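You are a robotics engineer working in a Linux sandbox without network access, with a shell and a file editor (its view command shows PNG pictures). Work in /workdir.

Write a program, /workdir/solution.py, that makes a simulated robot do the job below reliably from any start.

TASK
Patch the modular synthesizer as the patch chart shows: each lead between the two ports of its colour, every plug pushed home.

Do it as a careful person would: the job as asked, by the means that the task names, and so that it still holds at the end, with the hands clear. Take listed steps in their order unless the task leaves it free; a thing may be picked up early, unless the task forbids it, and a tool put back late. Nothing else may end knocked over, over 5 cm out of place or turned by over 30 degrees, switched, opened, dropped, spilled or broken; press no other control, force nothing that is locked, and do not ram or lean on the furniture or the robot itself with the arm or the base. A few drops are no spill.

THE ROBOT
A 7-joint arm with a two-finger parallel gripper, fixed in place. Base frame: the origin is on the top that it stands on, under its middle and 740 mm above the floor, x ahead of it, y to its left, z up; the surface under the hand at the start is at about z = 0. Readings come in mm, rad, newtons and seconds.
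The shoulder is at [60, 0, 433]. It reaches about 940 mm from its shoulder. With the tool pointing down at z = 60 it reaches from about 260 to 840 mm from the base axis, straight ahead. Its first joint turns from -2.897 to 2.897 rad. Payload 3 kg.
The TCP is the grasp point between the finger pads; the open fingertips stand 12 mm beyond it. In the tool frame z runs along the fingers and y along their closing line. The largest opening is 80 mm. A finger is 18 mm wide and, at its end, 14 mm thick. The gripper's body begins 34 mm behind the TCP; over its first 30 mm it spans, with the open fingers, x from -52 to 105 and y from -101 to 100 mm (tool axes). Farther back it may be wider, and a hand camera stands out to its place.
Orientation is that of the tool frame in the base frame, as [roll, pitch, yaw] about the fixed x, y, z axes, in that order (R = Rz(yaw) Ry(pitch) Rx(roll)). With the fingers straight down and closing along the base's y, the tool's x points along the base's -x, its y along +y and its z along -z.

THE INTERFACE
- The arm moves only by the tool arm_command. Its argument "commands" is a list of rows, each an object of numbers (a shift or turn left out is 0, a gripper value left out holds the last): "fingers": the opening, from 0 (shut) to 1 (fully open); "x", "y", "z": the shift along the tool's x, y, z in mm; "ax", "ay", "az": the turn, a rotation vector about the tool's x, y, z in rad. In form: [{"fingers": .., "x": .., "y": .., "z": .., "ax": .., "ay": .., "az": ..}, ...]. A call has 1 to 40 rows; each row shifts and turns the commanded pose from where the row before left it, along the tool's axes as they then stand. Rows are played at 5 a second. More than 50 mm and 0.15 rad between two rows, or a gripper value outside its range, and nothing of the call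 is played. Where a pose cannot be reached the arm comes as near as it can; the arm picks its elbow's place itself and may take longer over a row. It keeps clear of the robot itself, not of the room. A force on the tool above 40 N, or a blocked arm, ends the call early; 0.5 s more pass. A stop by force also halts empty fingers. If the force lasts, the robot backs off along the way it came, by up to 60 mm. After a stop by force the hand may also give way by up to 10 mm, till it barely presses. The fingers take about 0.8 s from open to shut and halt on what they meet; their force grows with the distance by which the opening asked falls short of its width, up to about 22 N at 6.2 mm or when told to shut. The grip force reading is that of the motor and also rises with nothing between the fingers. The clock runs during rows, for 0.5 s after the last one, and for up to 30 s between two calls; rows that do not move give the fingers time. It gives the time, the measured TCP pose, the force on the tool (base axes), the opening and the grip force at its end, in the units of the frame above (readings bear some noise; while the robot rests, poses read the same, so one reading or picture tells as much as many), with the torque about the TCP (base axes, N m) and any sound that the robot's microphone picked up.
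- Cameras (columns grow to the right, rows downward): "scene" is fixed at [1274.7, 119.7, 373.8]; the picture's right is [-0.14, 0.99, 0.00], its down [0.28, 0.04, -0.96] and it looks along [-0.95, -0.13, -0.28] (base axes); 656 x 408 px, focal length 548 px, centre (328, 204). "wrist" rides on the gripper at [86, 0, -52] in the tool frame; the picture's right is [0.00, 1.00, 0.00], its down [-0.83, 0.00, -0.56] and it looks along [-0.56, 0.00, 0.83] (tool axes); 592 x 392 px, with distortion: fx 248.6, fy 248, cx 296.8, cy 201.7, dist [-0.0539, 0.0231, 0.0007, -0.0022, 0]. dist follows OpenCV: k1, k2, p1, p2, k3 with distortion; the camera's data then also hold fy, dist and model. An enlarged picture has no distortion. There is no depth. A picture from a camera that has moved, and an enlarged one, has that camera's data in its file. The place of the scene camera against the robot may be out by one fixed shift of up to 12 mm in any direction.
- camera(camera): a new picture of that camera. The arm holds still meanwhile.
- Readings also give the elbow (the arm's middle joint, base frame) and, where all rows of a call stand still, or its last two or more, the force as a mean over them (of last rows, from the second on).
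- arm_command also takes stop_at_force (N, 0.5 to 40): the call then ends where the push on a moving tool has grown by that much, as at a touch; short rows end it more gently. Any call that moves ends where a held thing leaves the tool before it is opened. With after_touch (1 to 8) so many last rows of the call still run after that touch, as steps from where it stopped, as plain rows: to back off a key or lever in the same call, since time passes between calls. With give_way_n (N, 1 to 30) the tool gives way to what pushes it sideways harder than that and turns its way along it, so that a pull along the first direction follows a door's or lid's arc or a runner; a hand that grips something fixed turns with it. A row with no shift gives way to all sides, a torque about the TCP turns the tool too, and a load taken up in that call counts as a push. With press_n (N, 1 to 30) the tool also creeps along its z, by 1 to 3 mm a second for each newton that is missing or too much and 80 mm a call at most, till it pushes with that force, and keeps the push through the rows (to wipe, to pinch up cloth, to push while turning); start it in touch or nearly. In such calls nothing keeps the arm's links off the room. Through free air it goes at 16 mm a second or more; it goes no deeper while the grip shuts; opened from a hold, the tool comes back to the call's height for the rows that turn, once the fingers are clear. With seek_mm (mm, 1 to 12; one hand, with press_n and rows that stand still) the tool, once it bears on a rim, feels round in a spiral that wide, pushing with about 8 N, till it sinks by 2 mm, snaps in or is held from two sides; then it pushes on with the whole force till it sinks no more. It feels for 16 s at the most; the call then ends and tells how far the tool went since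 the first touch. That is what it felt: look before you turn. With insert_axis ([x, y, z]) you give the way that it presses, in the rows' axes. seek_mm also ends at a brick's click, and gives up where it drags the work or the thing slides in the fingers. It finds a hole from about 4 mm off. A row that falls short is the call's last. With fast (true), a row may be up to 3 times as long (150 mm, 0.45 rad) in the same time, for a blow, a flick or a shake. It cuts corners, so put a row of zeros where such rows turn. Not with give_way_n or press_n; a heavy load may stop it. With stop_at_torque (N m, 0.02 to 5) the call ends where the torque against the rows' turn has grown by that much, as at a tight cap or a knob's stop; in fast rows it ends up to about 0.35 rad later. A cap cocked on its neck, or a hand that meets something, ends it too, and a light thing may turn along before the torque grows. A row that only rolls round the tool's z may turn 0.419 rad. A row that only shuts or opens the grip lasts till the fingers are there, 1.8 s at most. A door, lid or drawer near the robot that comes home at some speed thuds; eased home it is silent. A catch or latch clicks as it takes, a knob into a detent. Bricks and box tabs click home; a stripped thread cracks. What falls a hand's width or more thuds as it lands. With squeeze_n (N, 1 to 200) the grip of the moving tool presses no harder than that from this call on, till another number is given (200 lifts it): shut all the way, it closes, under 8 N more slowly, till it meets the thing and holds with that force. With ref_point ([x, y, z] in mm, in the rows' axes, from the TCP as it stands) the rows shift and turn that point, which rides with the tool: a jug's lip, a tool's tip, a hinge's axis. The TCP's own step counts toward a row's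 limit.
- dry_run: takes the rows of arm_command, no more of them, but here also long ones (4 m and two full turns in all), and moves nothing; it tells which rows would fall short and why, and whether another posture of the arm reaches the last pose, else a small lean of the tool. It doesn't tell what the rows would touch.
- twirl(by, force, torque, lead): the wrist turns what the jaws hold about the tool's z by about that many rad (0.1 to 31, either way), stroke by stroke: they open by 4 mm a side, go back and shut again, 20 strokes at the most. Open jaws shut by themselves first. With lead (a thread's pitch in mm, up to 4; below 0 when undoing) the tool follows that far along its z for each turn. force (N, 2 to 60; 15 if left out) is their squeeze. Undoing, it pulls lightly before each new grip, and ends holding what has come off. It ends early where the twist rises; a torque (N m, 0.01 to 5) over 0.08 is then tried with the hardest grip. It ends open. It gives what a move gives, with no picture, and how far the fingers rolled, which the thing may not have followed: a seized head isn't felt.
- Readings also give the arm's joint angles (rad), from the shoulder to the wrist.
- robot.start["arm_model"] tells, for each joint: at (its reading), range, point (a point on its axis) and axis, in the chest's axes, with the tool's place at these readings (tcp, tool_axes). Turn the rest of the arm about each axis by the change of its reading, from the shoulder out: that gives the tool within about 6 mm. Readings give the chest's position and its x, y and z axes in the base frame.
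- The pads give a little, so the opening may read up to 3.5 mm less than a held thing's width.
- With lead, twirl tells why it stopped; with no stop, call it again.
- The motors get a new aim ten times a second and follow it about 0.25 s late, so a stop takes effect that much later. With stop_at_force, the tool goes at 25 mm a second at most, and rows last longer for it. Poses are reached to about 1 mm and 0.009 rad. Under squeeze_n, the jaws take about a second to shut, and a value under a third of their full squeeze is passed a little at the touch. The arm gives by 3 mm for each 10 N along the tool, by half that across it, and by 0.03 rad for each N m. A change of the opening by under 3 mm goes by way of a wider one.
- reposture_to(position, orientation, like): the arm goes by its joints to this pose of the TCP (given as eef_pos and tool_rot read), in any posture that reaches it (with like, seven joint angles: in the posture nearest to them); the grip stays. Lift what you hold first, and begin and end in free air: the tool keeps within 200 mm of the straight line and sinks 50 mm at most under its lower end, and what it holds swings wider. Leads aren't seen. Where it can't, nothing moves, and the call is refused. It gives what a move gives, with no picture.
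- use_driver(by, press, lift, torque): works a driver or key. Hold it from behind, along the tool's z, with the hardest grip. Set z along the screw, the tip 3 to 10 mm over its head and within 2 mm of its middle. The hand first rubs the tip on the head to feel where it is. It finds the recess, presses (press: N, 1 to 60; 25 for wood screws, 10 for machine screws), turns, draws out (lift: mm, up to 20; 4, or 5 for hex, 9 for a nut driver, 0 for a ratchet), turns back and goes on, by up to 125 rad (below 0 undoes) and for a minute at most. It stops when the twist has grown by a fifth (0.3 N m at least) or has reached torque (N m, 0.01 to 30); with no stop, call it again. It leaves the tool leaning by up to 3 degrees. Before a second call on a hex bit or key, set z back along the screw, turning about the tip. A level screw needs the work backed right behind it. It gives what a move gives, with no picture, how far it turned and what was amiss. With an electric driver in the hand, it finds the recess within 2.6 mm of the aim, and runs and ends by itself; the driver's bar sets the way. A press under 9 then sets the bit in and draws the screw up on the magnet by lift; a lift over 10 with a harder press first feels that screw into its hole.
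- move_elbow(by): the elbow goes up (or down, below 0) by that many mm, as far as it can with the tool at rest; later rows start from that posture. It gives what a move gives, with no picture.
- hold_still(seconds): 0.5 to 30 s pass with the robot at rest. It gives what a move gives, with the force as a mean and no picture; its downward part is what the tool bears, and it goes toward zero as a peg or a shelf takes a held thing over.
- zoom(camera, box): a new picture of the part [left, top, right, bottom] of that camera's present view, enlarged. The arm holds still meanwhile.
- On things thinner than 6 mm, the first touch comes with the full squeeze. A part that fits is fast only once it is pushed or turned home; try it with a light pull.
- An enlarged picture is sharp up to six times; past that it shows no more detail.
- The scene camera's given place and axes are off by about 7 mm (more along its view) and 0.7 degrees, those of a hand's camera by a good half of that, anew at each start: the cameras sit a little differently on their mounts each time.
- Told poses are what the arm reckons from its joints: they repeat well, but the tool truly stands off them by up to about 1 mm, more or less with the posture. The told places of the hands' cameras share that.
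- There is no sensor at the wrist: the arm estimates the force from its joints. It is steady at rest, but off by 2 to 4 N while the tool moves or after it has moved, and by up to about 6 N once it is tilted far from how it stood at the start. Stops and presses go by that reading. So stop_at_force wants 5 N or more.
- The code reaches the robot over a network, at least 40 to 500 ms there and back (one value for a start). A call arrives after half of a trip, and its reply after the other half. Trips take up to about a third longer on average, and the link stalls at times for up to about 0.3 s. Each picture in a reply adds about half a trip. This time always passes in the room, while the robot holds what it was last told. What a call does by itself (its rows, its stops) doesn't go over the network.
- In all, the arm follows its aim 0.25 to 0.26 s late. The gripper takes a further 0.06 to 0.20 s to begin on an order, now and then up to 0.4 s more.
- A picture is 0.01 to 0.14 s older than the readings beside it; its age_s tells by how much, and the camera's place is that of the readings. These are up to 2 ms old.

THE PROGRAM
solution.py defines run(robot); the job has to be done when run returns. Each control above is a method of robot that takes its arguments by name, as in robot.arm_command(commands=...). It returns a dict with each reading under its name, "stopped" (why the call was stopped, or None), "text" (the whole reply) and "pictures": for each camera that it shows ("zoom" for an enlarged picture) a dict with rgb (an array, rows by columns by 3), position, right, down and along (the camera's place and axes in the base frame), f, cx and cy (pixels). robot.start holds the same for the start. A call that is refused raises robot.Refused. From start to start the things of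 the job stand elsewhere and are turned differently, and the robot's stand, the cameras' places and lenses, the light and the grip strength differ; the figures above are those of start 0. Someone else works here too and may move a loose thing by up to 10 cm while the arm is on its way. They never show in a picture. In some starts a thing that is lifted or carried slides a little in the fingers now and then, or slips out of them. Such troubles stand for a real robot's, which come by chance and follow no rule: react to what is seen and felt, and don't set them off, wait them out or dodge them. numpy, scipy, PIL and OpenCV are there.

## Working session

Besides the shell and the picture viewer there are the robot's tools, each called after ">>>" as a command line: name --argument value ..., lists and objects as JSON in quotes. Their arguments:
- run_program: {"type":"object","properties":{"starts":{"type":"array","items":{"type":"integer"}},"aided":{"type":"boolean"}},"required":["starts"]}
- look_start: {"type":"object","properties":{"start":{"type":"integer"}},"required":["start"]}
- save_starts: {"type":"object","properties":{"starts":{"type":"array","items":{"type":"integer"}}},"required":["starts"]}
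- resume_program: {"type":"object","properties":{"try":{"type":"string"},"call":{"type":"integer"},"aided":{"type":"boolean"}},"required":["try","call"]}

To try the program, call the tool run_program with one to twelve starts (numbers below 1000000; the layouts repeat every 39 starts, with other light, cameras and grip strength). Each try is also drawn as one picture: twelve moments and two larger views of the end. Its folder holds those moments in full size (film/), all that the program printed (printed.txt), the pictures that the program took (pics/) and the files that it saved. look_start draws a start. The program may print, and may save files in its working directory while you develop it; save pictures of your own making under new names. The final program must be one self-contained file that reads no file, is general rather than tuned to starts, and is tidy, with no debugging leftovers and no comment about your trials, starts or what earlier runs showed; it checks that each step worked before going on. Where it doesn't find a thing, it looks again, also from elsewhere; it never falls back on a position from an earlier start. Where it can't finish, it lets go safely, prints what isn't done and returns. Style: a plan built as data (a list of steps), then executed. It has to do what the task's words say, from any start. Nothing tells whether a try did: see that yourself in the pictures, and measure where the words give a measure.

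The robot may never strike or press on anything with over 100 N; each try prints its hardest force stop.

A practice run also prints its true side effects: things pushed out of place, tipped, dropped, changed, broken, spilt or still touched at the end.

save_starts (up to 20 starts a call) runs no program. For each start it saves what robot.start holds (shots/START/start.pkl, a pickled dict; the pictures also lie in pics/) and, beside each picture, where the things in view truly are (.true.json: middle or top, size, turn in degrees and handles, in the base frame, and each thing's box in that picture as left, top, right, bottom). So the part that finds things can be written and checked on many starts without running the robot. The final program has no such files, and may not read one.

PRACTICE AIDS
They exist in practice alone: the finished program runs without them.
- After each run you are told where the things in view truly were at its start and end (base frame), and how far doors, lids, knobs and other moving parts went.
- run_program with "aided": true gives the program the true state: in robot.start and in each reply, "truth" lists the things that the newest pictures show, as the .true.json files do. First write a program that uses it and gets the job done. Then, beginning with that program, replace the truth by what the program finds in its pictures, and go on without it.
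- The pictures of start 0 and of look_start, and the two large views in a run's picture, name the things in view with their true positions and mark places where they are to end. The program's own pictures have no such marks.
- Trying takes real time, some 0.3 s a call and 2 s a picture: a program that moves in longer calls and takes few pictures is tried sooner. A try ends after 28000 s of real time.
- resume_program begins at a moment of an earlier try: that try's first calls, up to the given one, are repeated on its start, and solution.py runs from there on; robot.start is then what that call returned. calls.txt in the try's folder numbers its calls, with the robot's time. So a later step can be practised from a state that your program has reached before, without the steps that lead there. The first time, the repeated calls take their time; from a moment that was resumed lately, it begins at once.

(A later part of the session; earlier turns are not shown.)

View /workdir/view/end0.png

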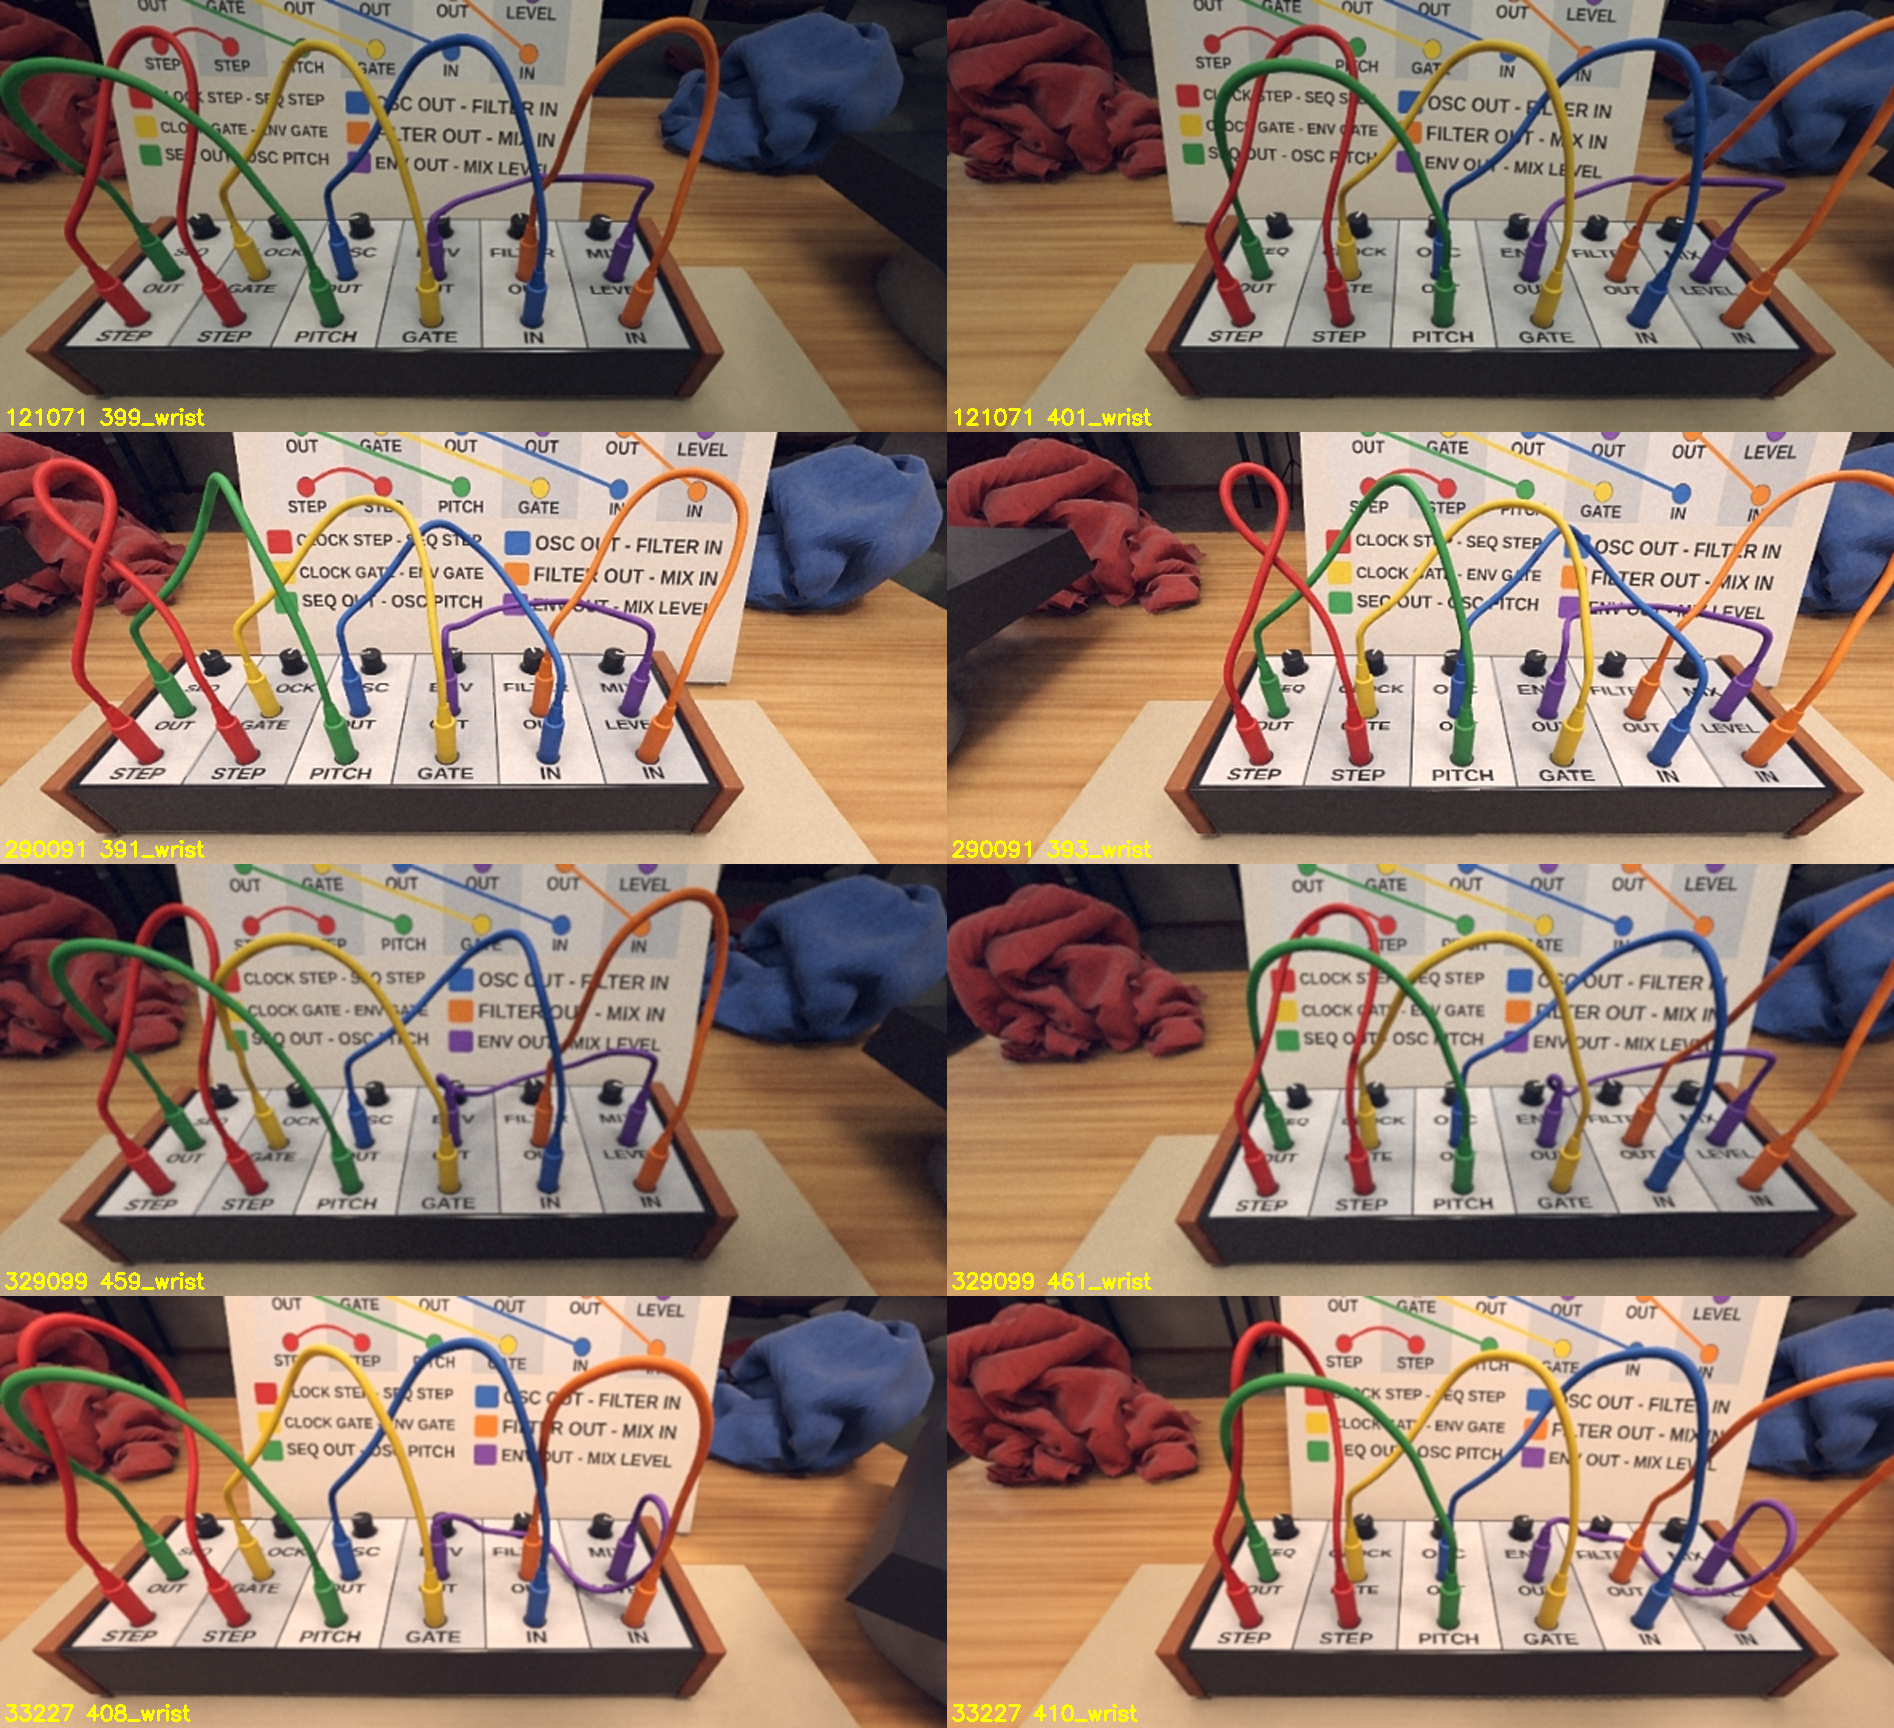

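View /workdir/view/end1.png

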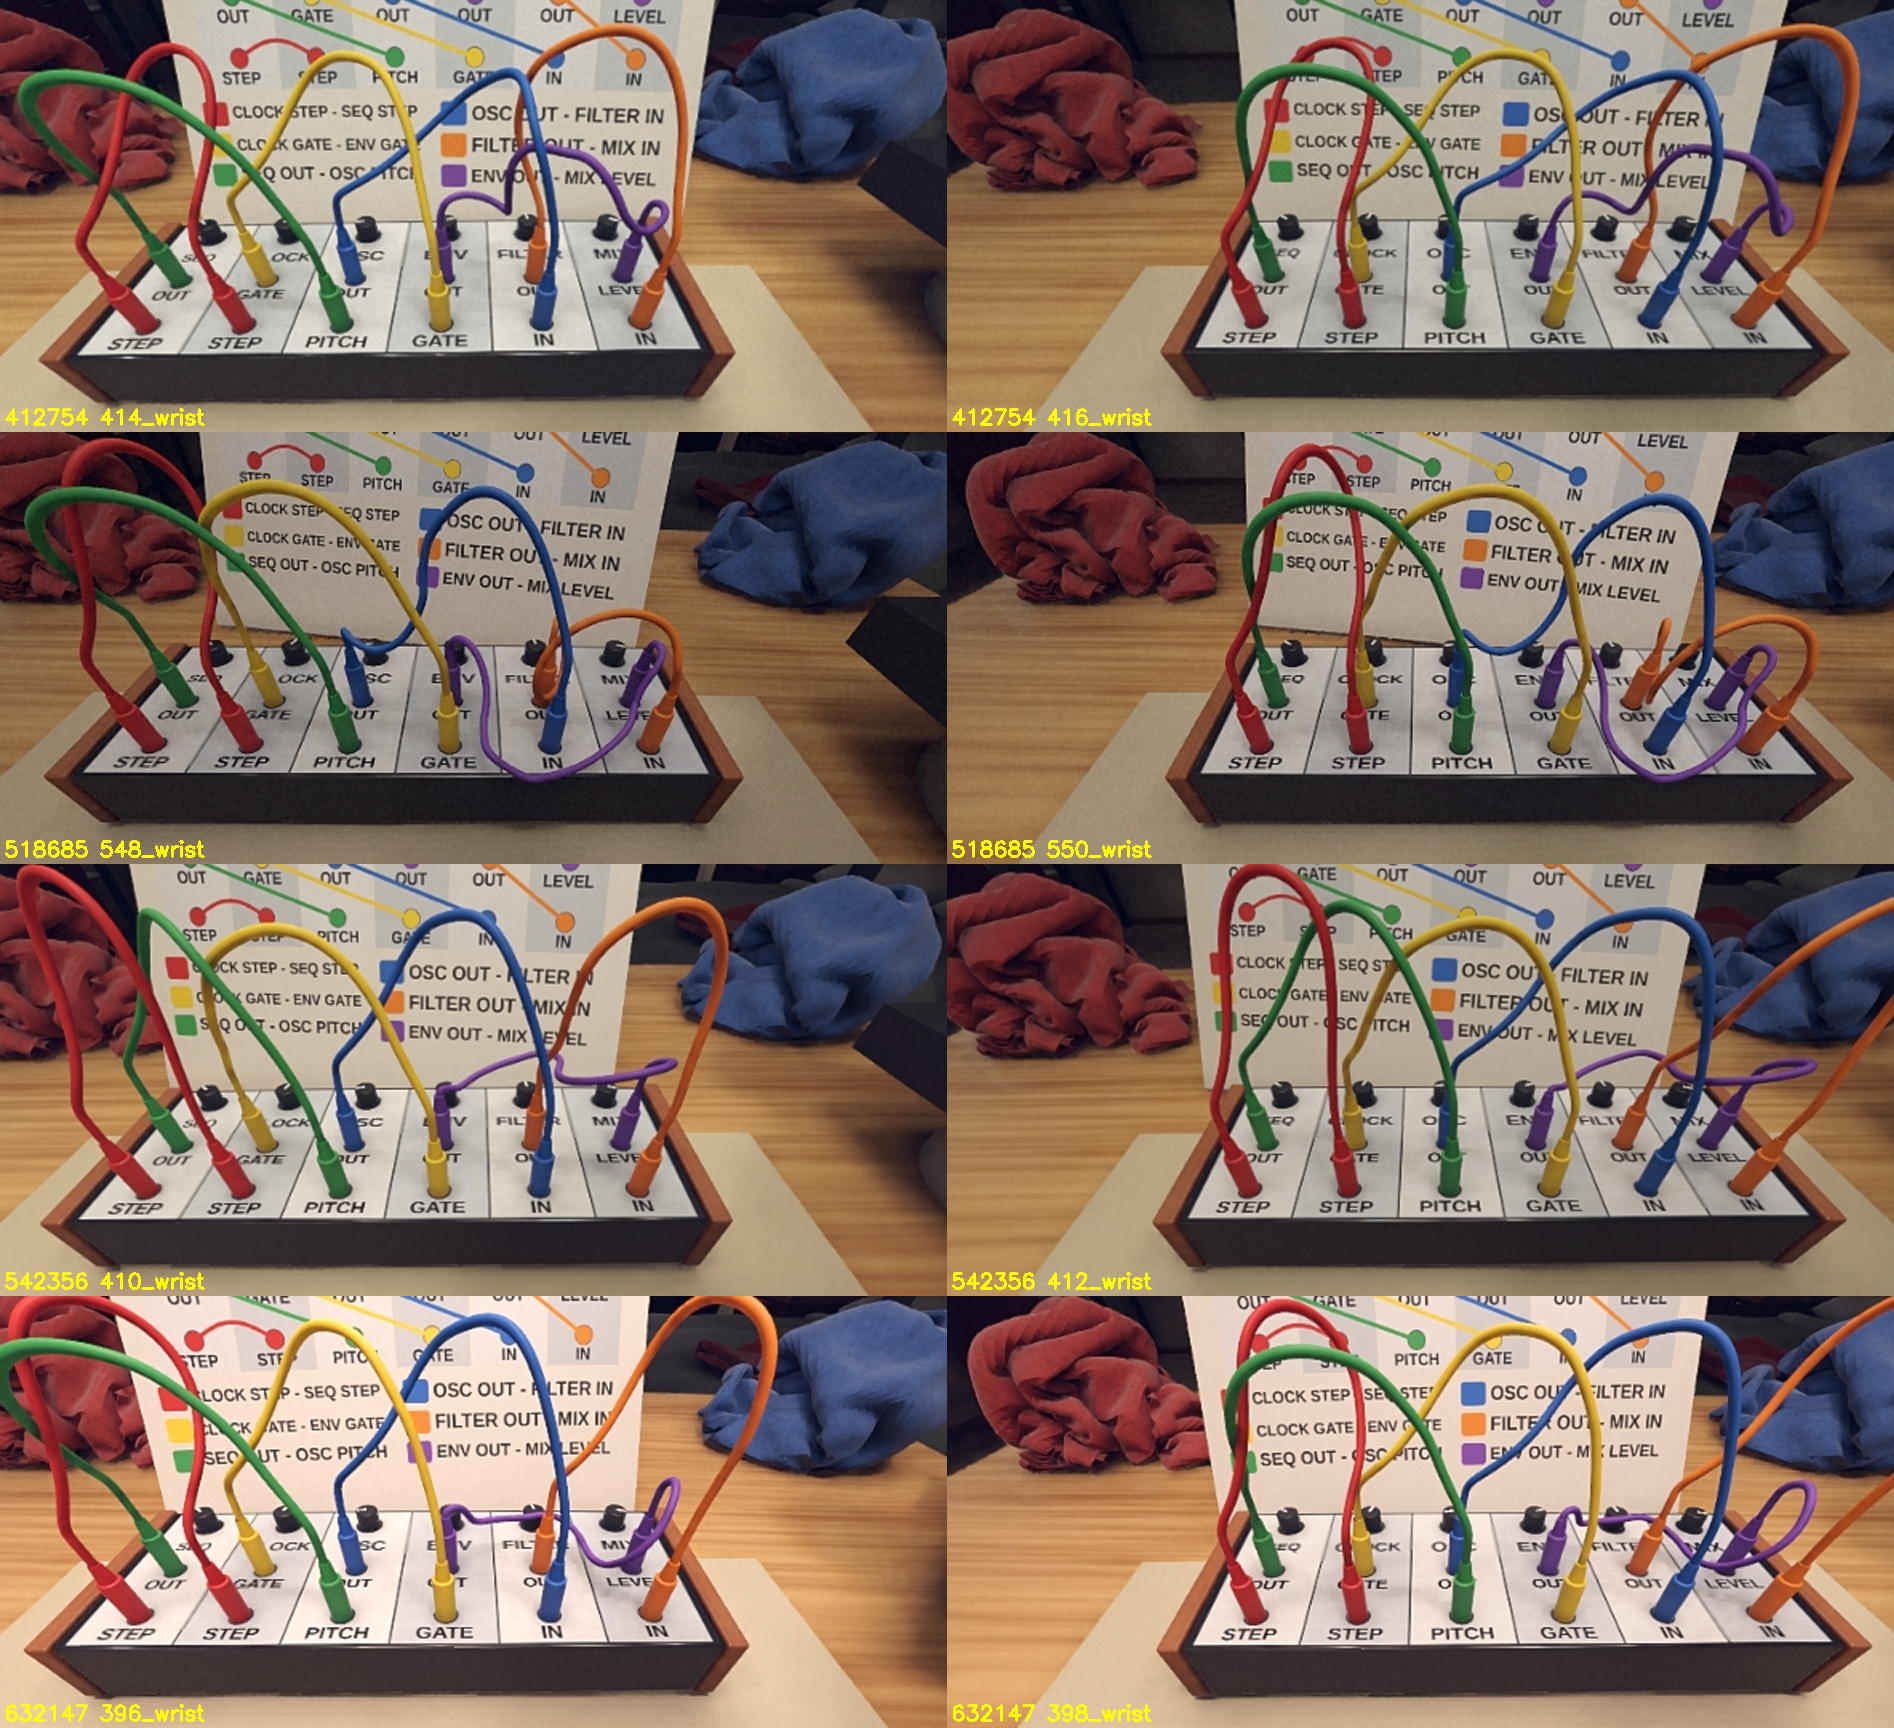

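View /workdir/view/end2.png

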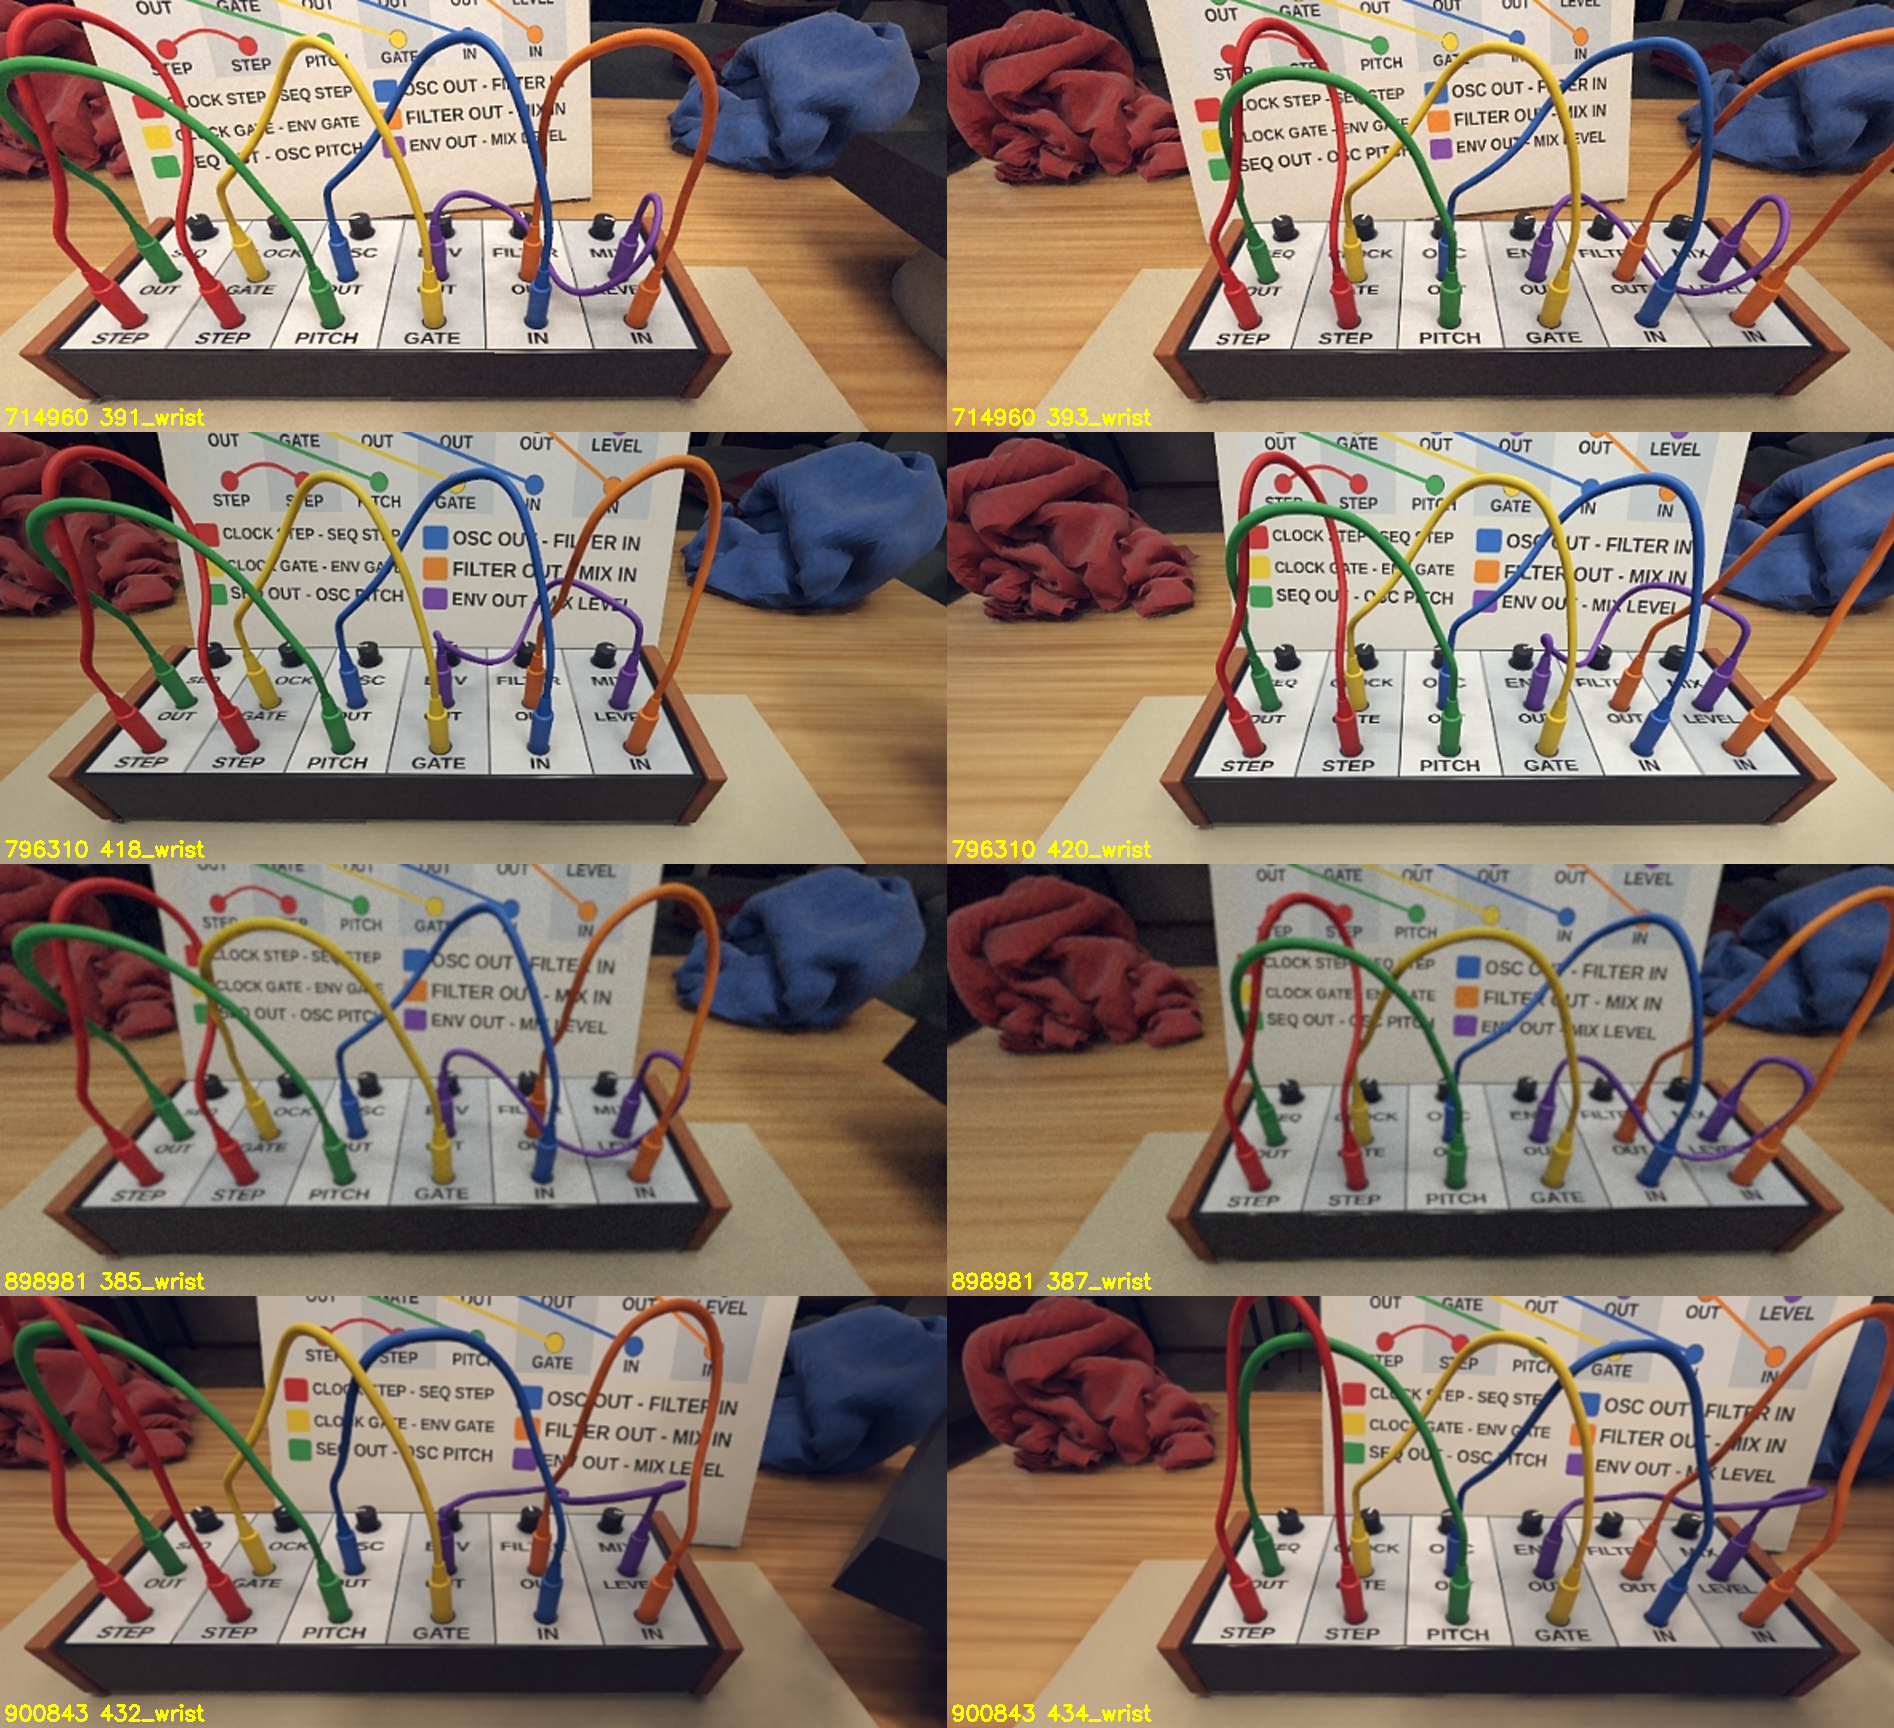

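```bash
cd /workdir && for d in runs/041_*; do cmp -s solution.py $d/solution.py && s=same || s=DIFFERENT; echo "== $d $s"; cat $d/printed.txt; done; grep -nE "open\(|truth|pickle|imwrite|imread|np\.load|np\.save" solution.py
```

```text
== runs/041_start121071 same
All the leads are patched.
== runs/041_start290091 same
All the leads are patched.
== runs/041_start329099 same
plug_in: the fingers missed the purple plug's barrel
plug_in: no purple plug lay where it could be taken
plug_in: something lay in the hand's way to the orange plug
plug_in: the red plug isn't where it was seen
All the leads are patched.
== runs/041_start33227 same
All the leads are patched.
== runs/041_start412754 same
plug_in: the purple lead lay over the jack
All the leads are patched.
== runs/041_start518685 same
plug_in: no purple plug lay where it could be taken
plug_in: the orange plug went in without a snap
plug_in: the orange plug went in without a snap
plug_in: the orange plug went in without a snap
plug_in: something kept the orange plug from going home
plug_in: the purple lead lay over the jack
All the leads are patched.
== runs/041_start542356 same
All the leads are patched.
== runs/041_start632147 same
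All the leads are patched.
== runs/041_start714960 same
All the leads are patched.
== runs/041_start796310 same
All the leads are patched.
== runs/041_start898981 same
All the leads are patched.
== runs/041_start900843 same
plug_in: the orange plug went in without a snap
All the leads are patched.
```

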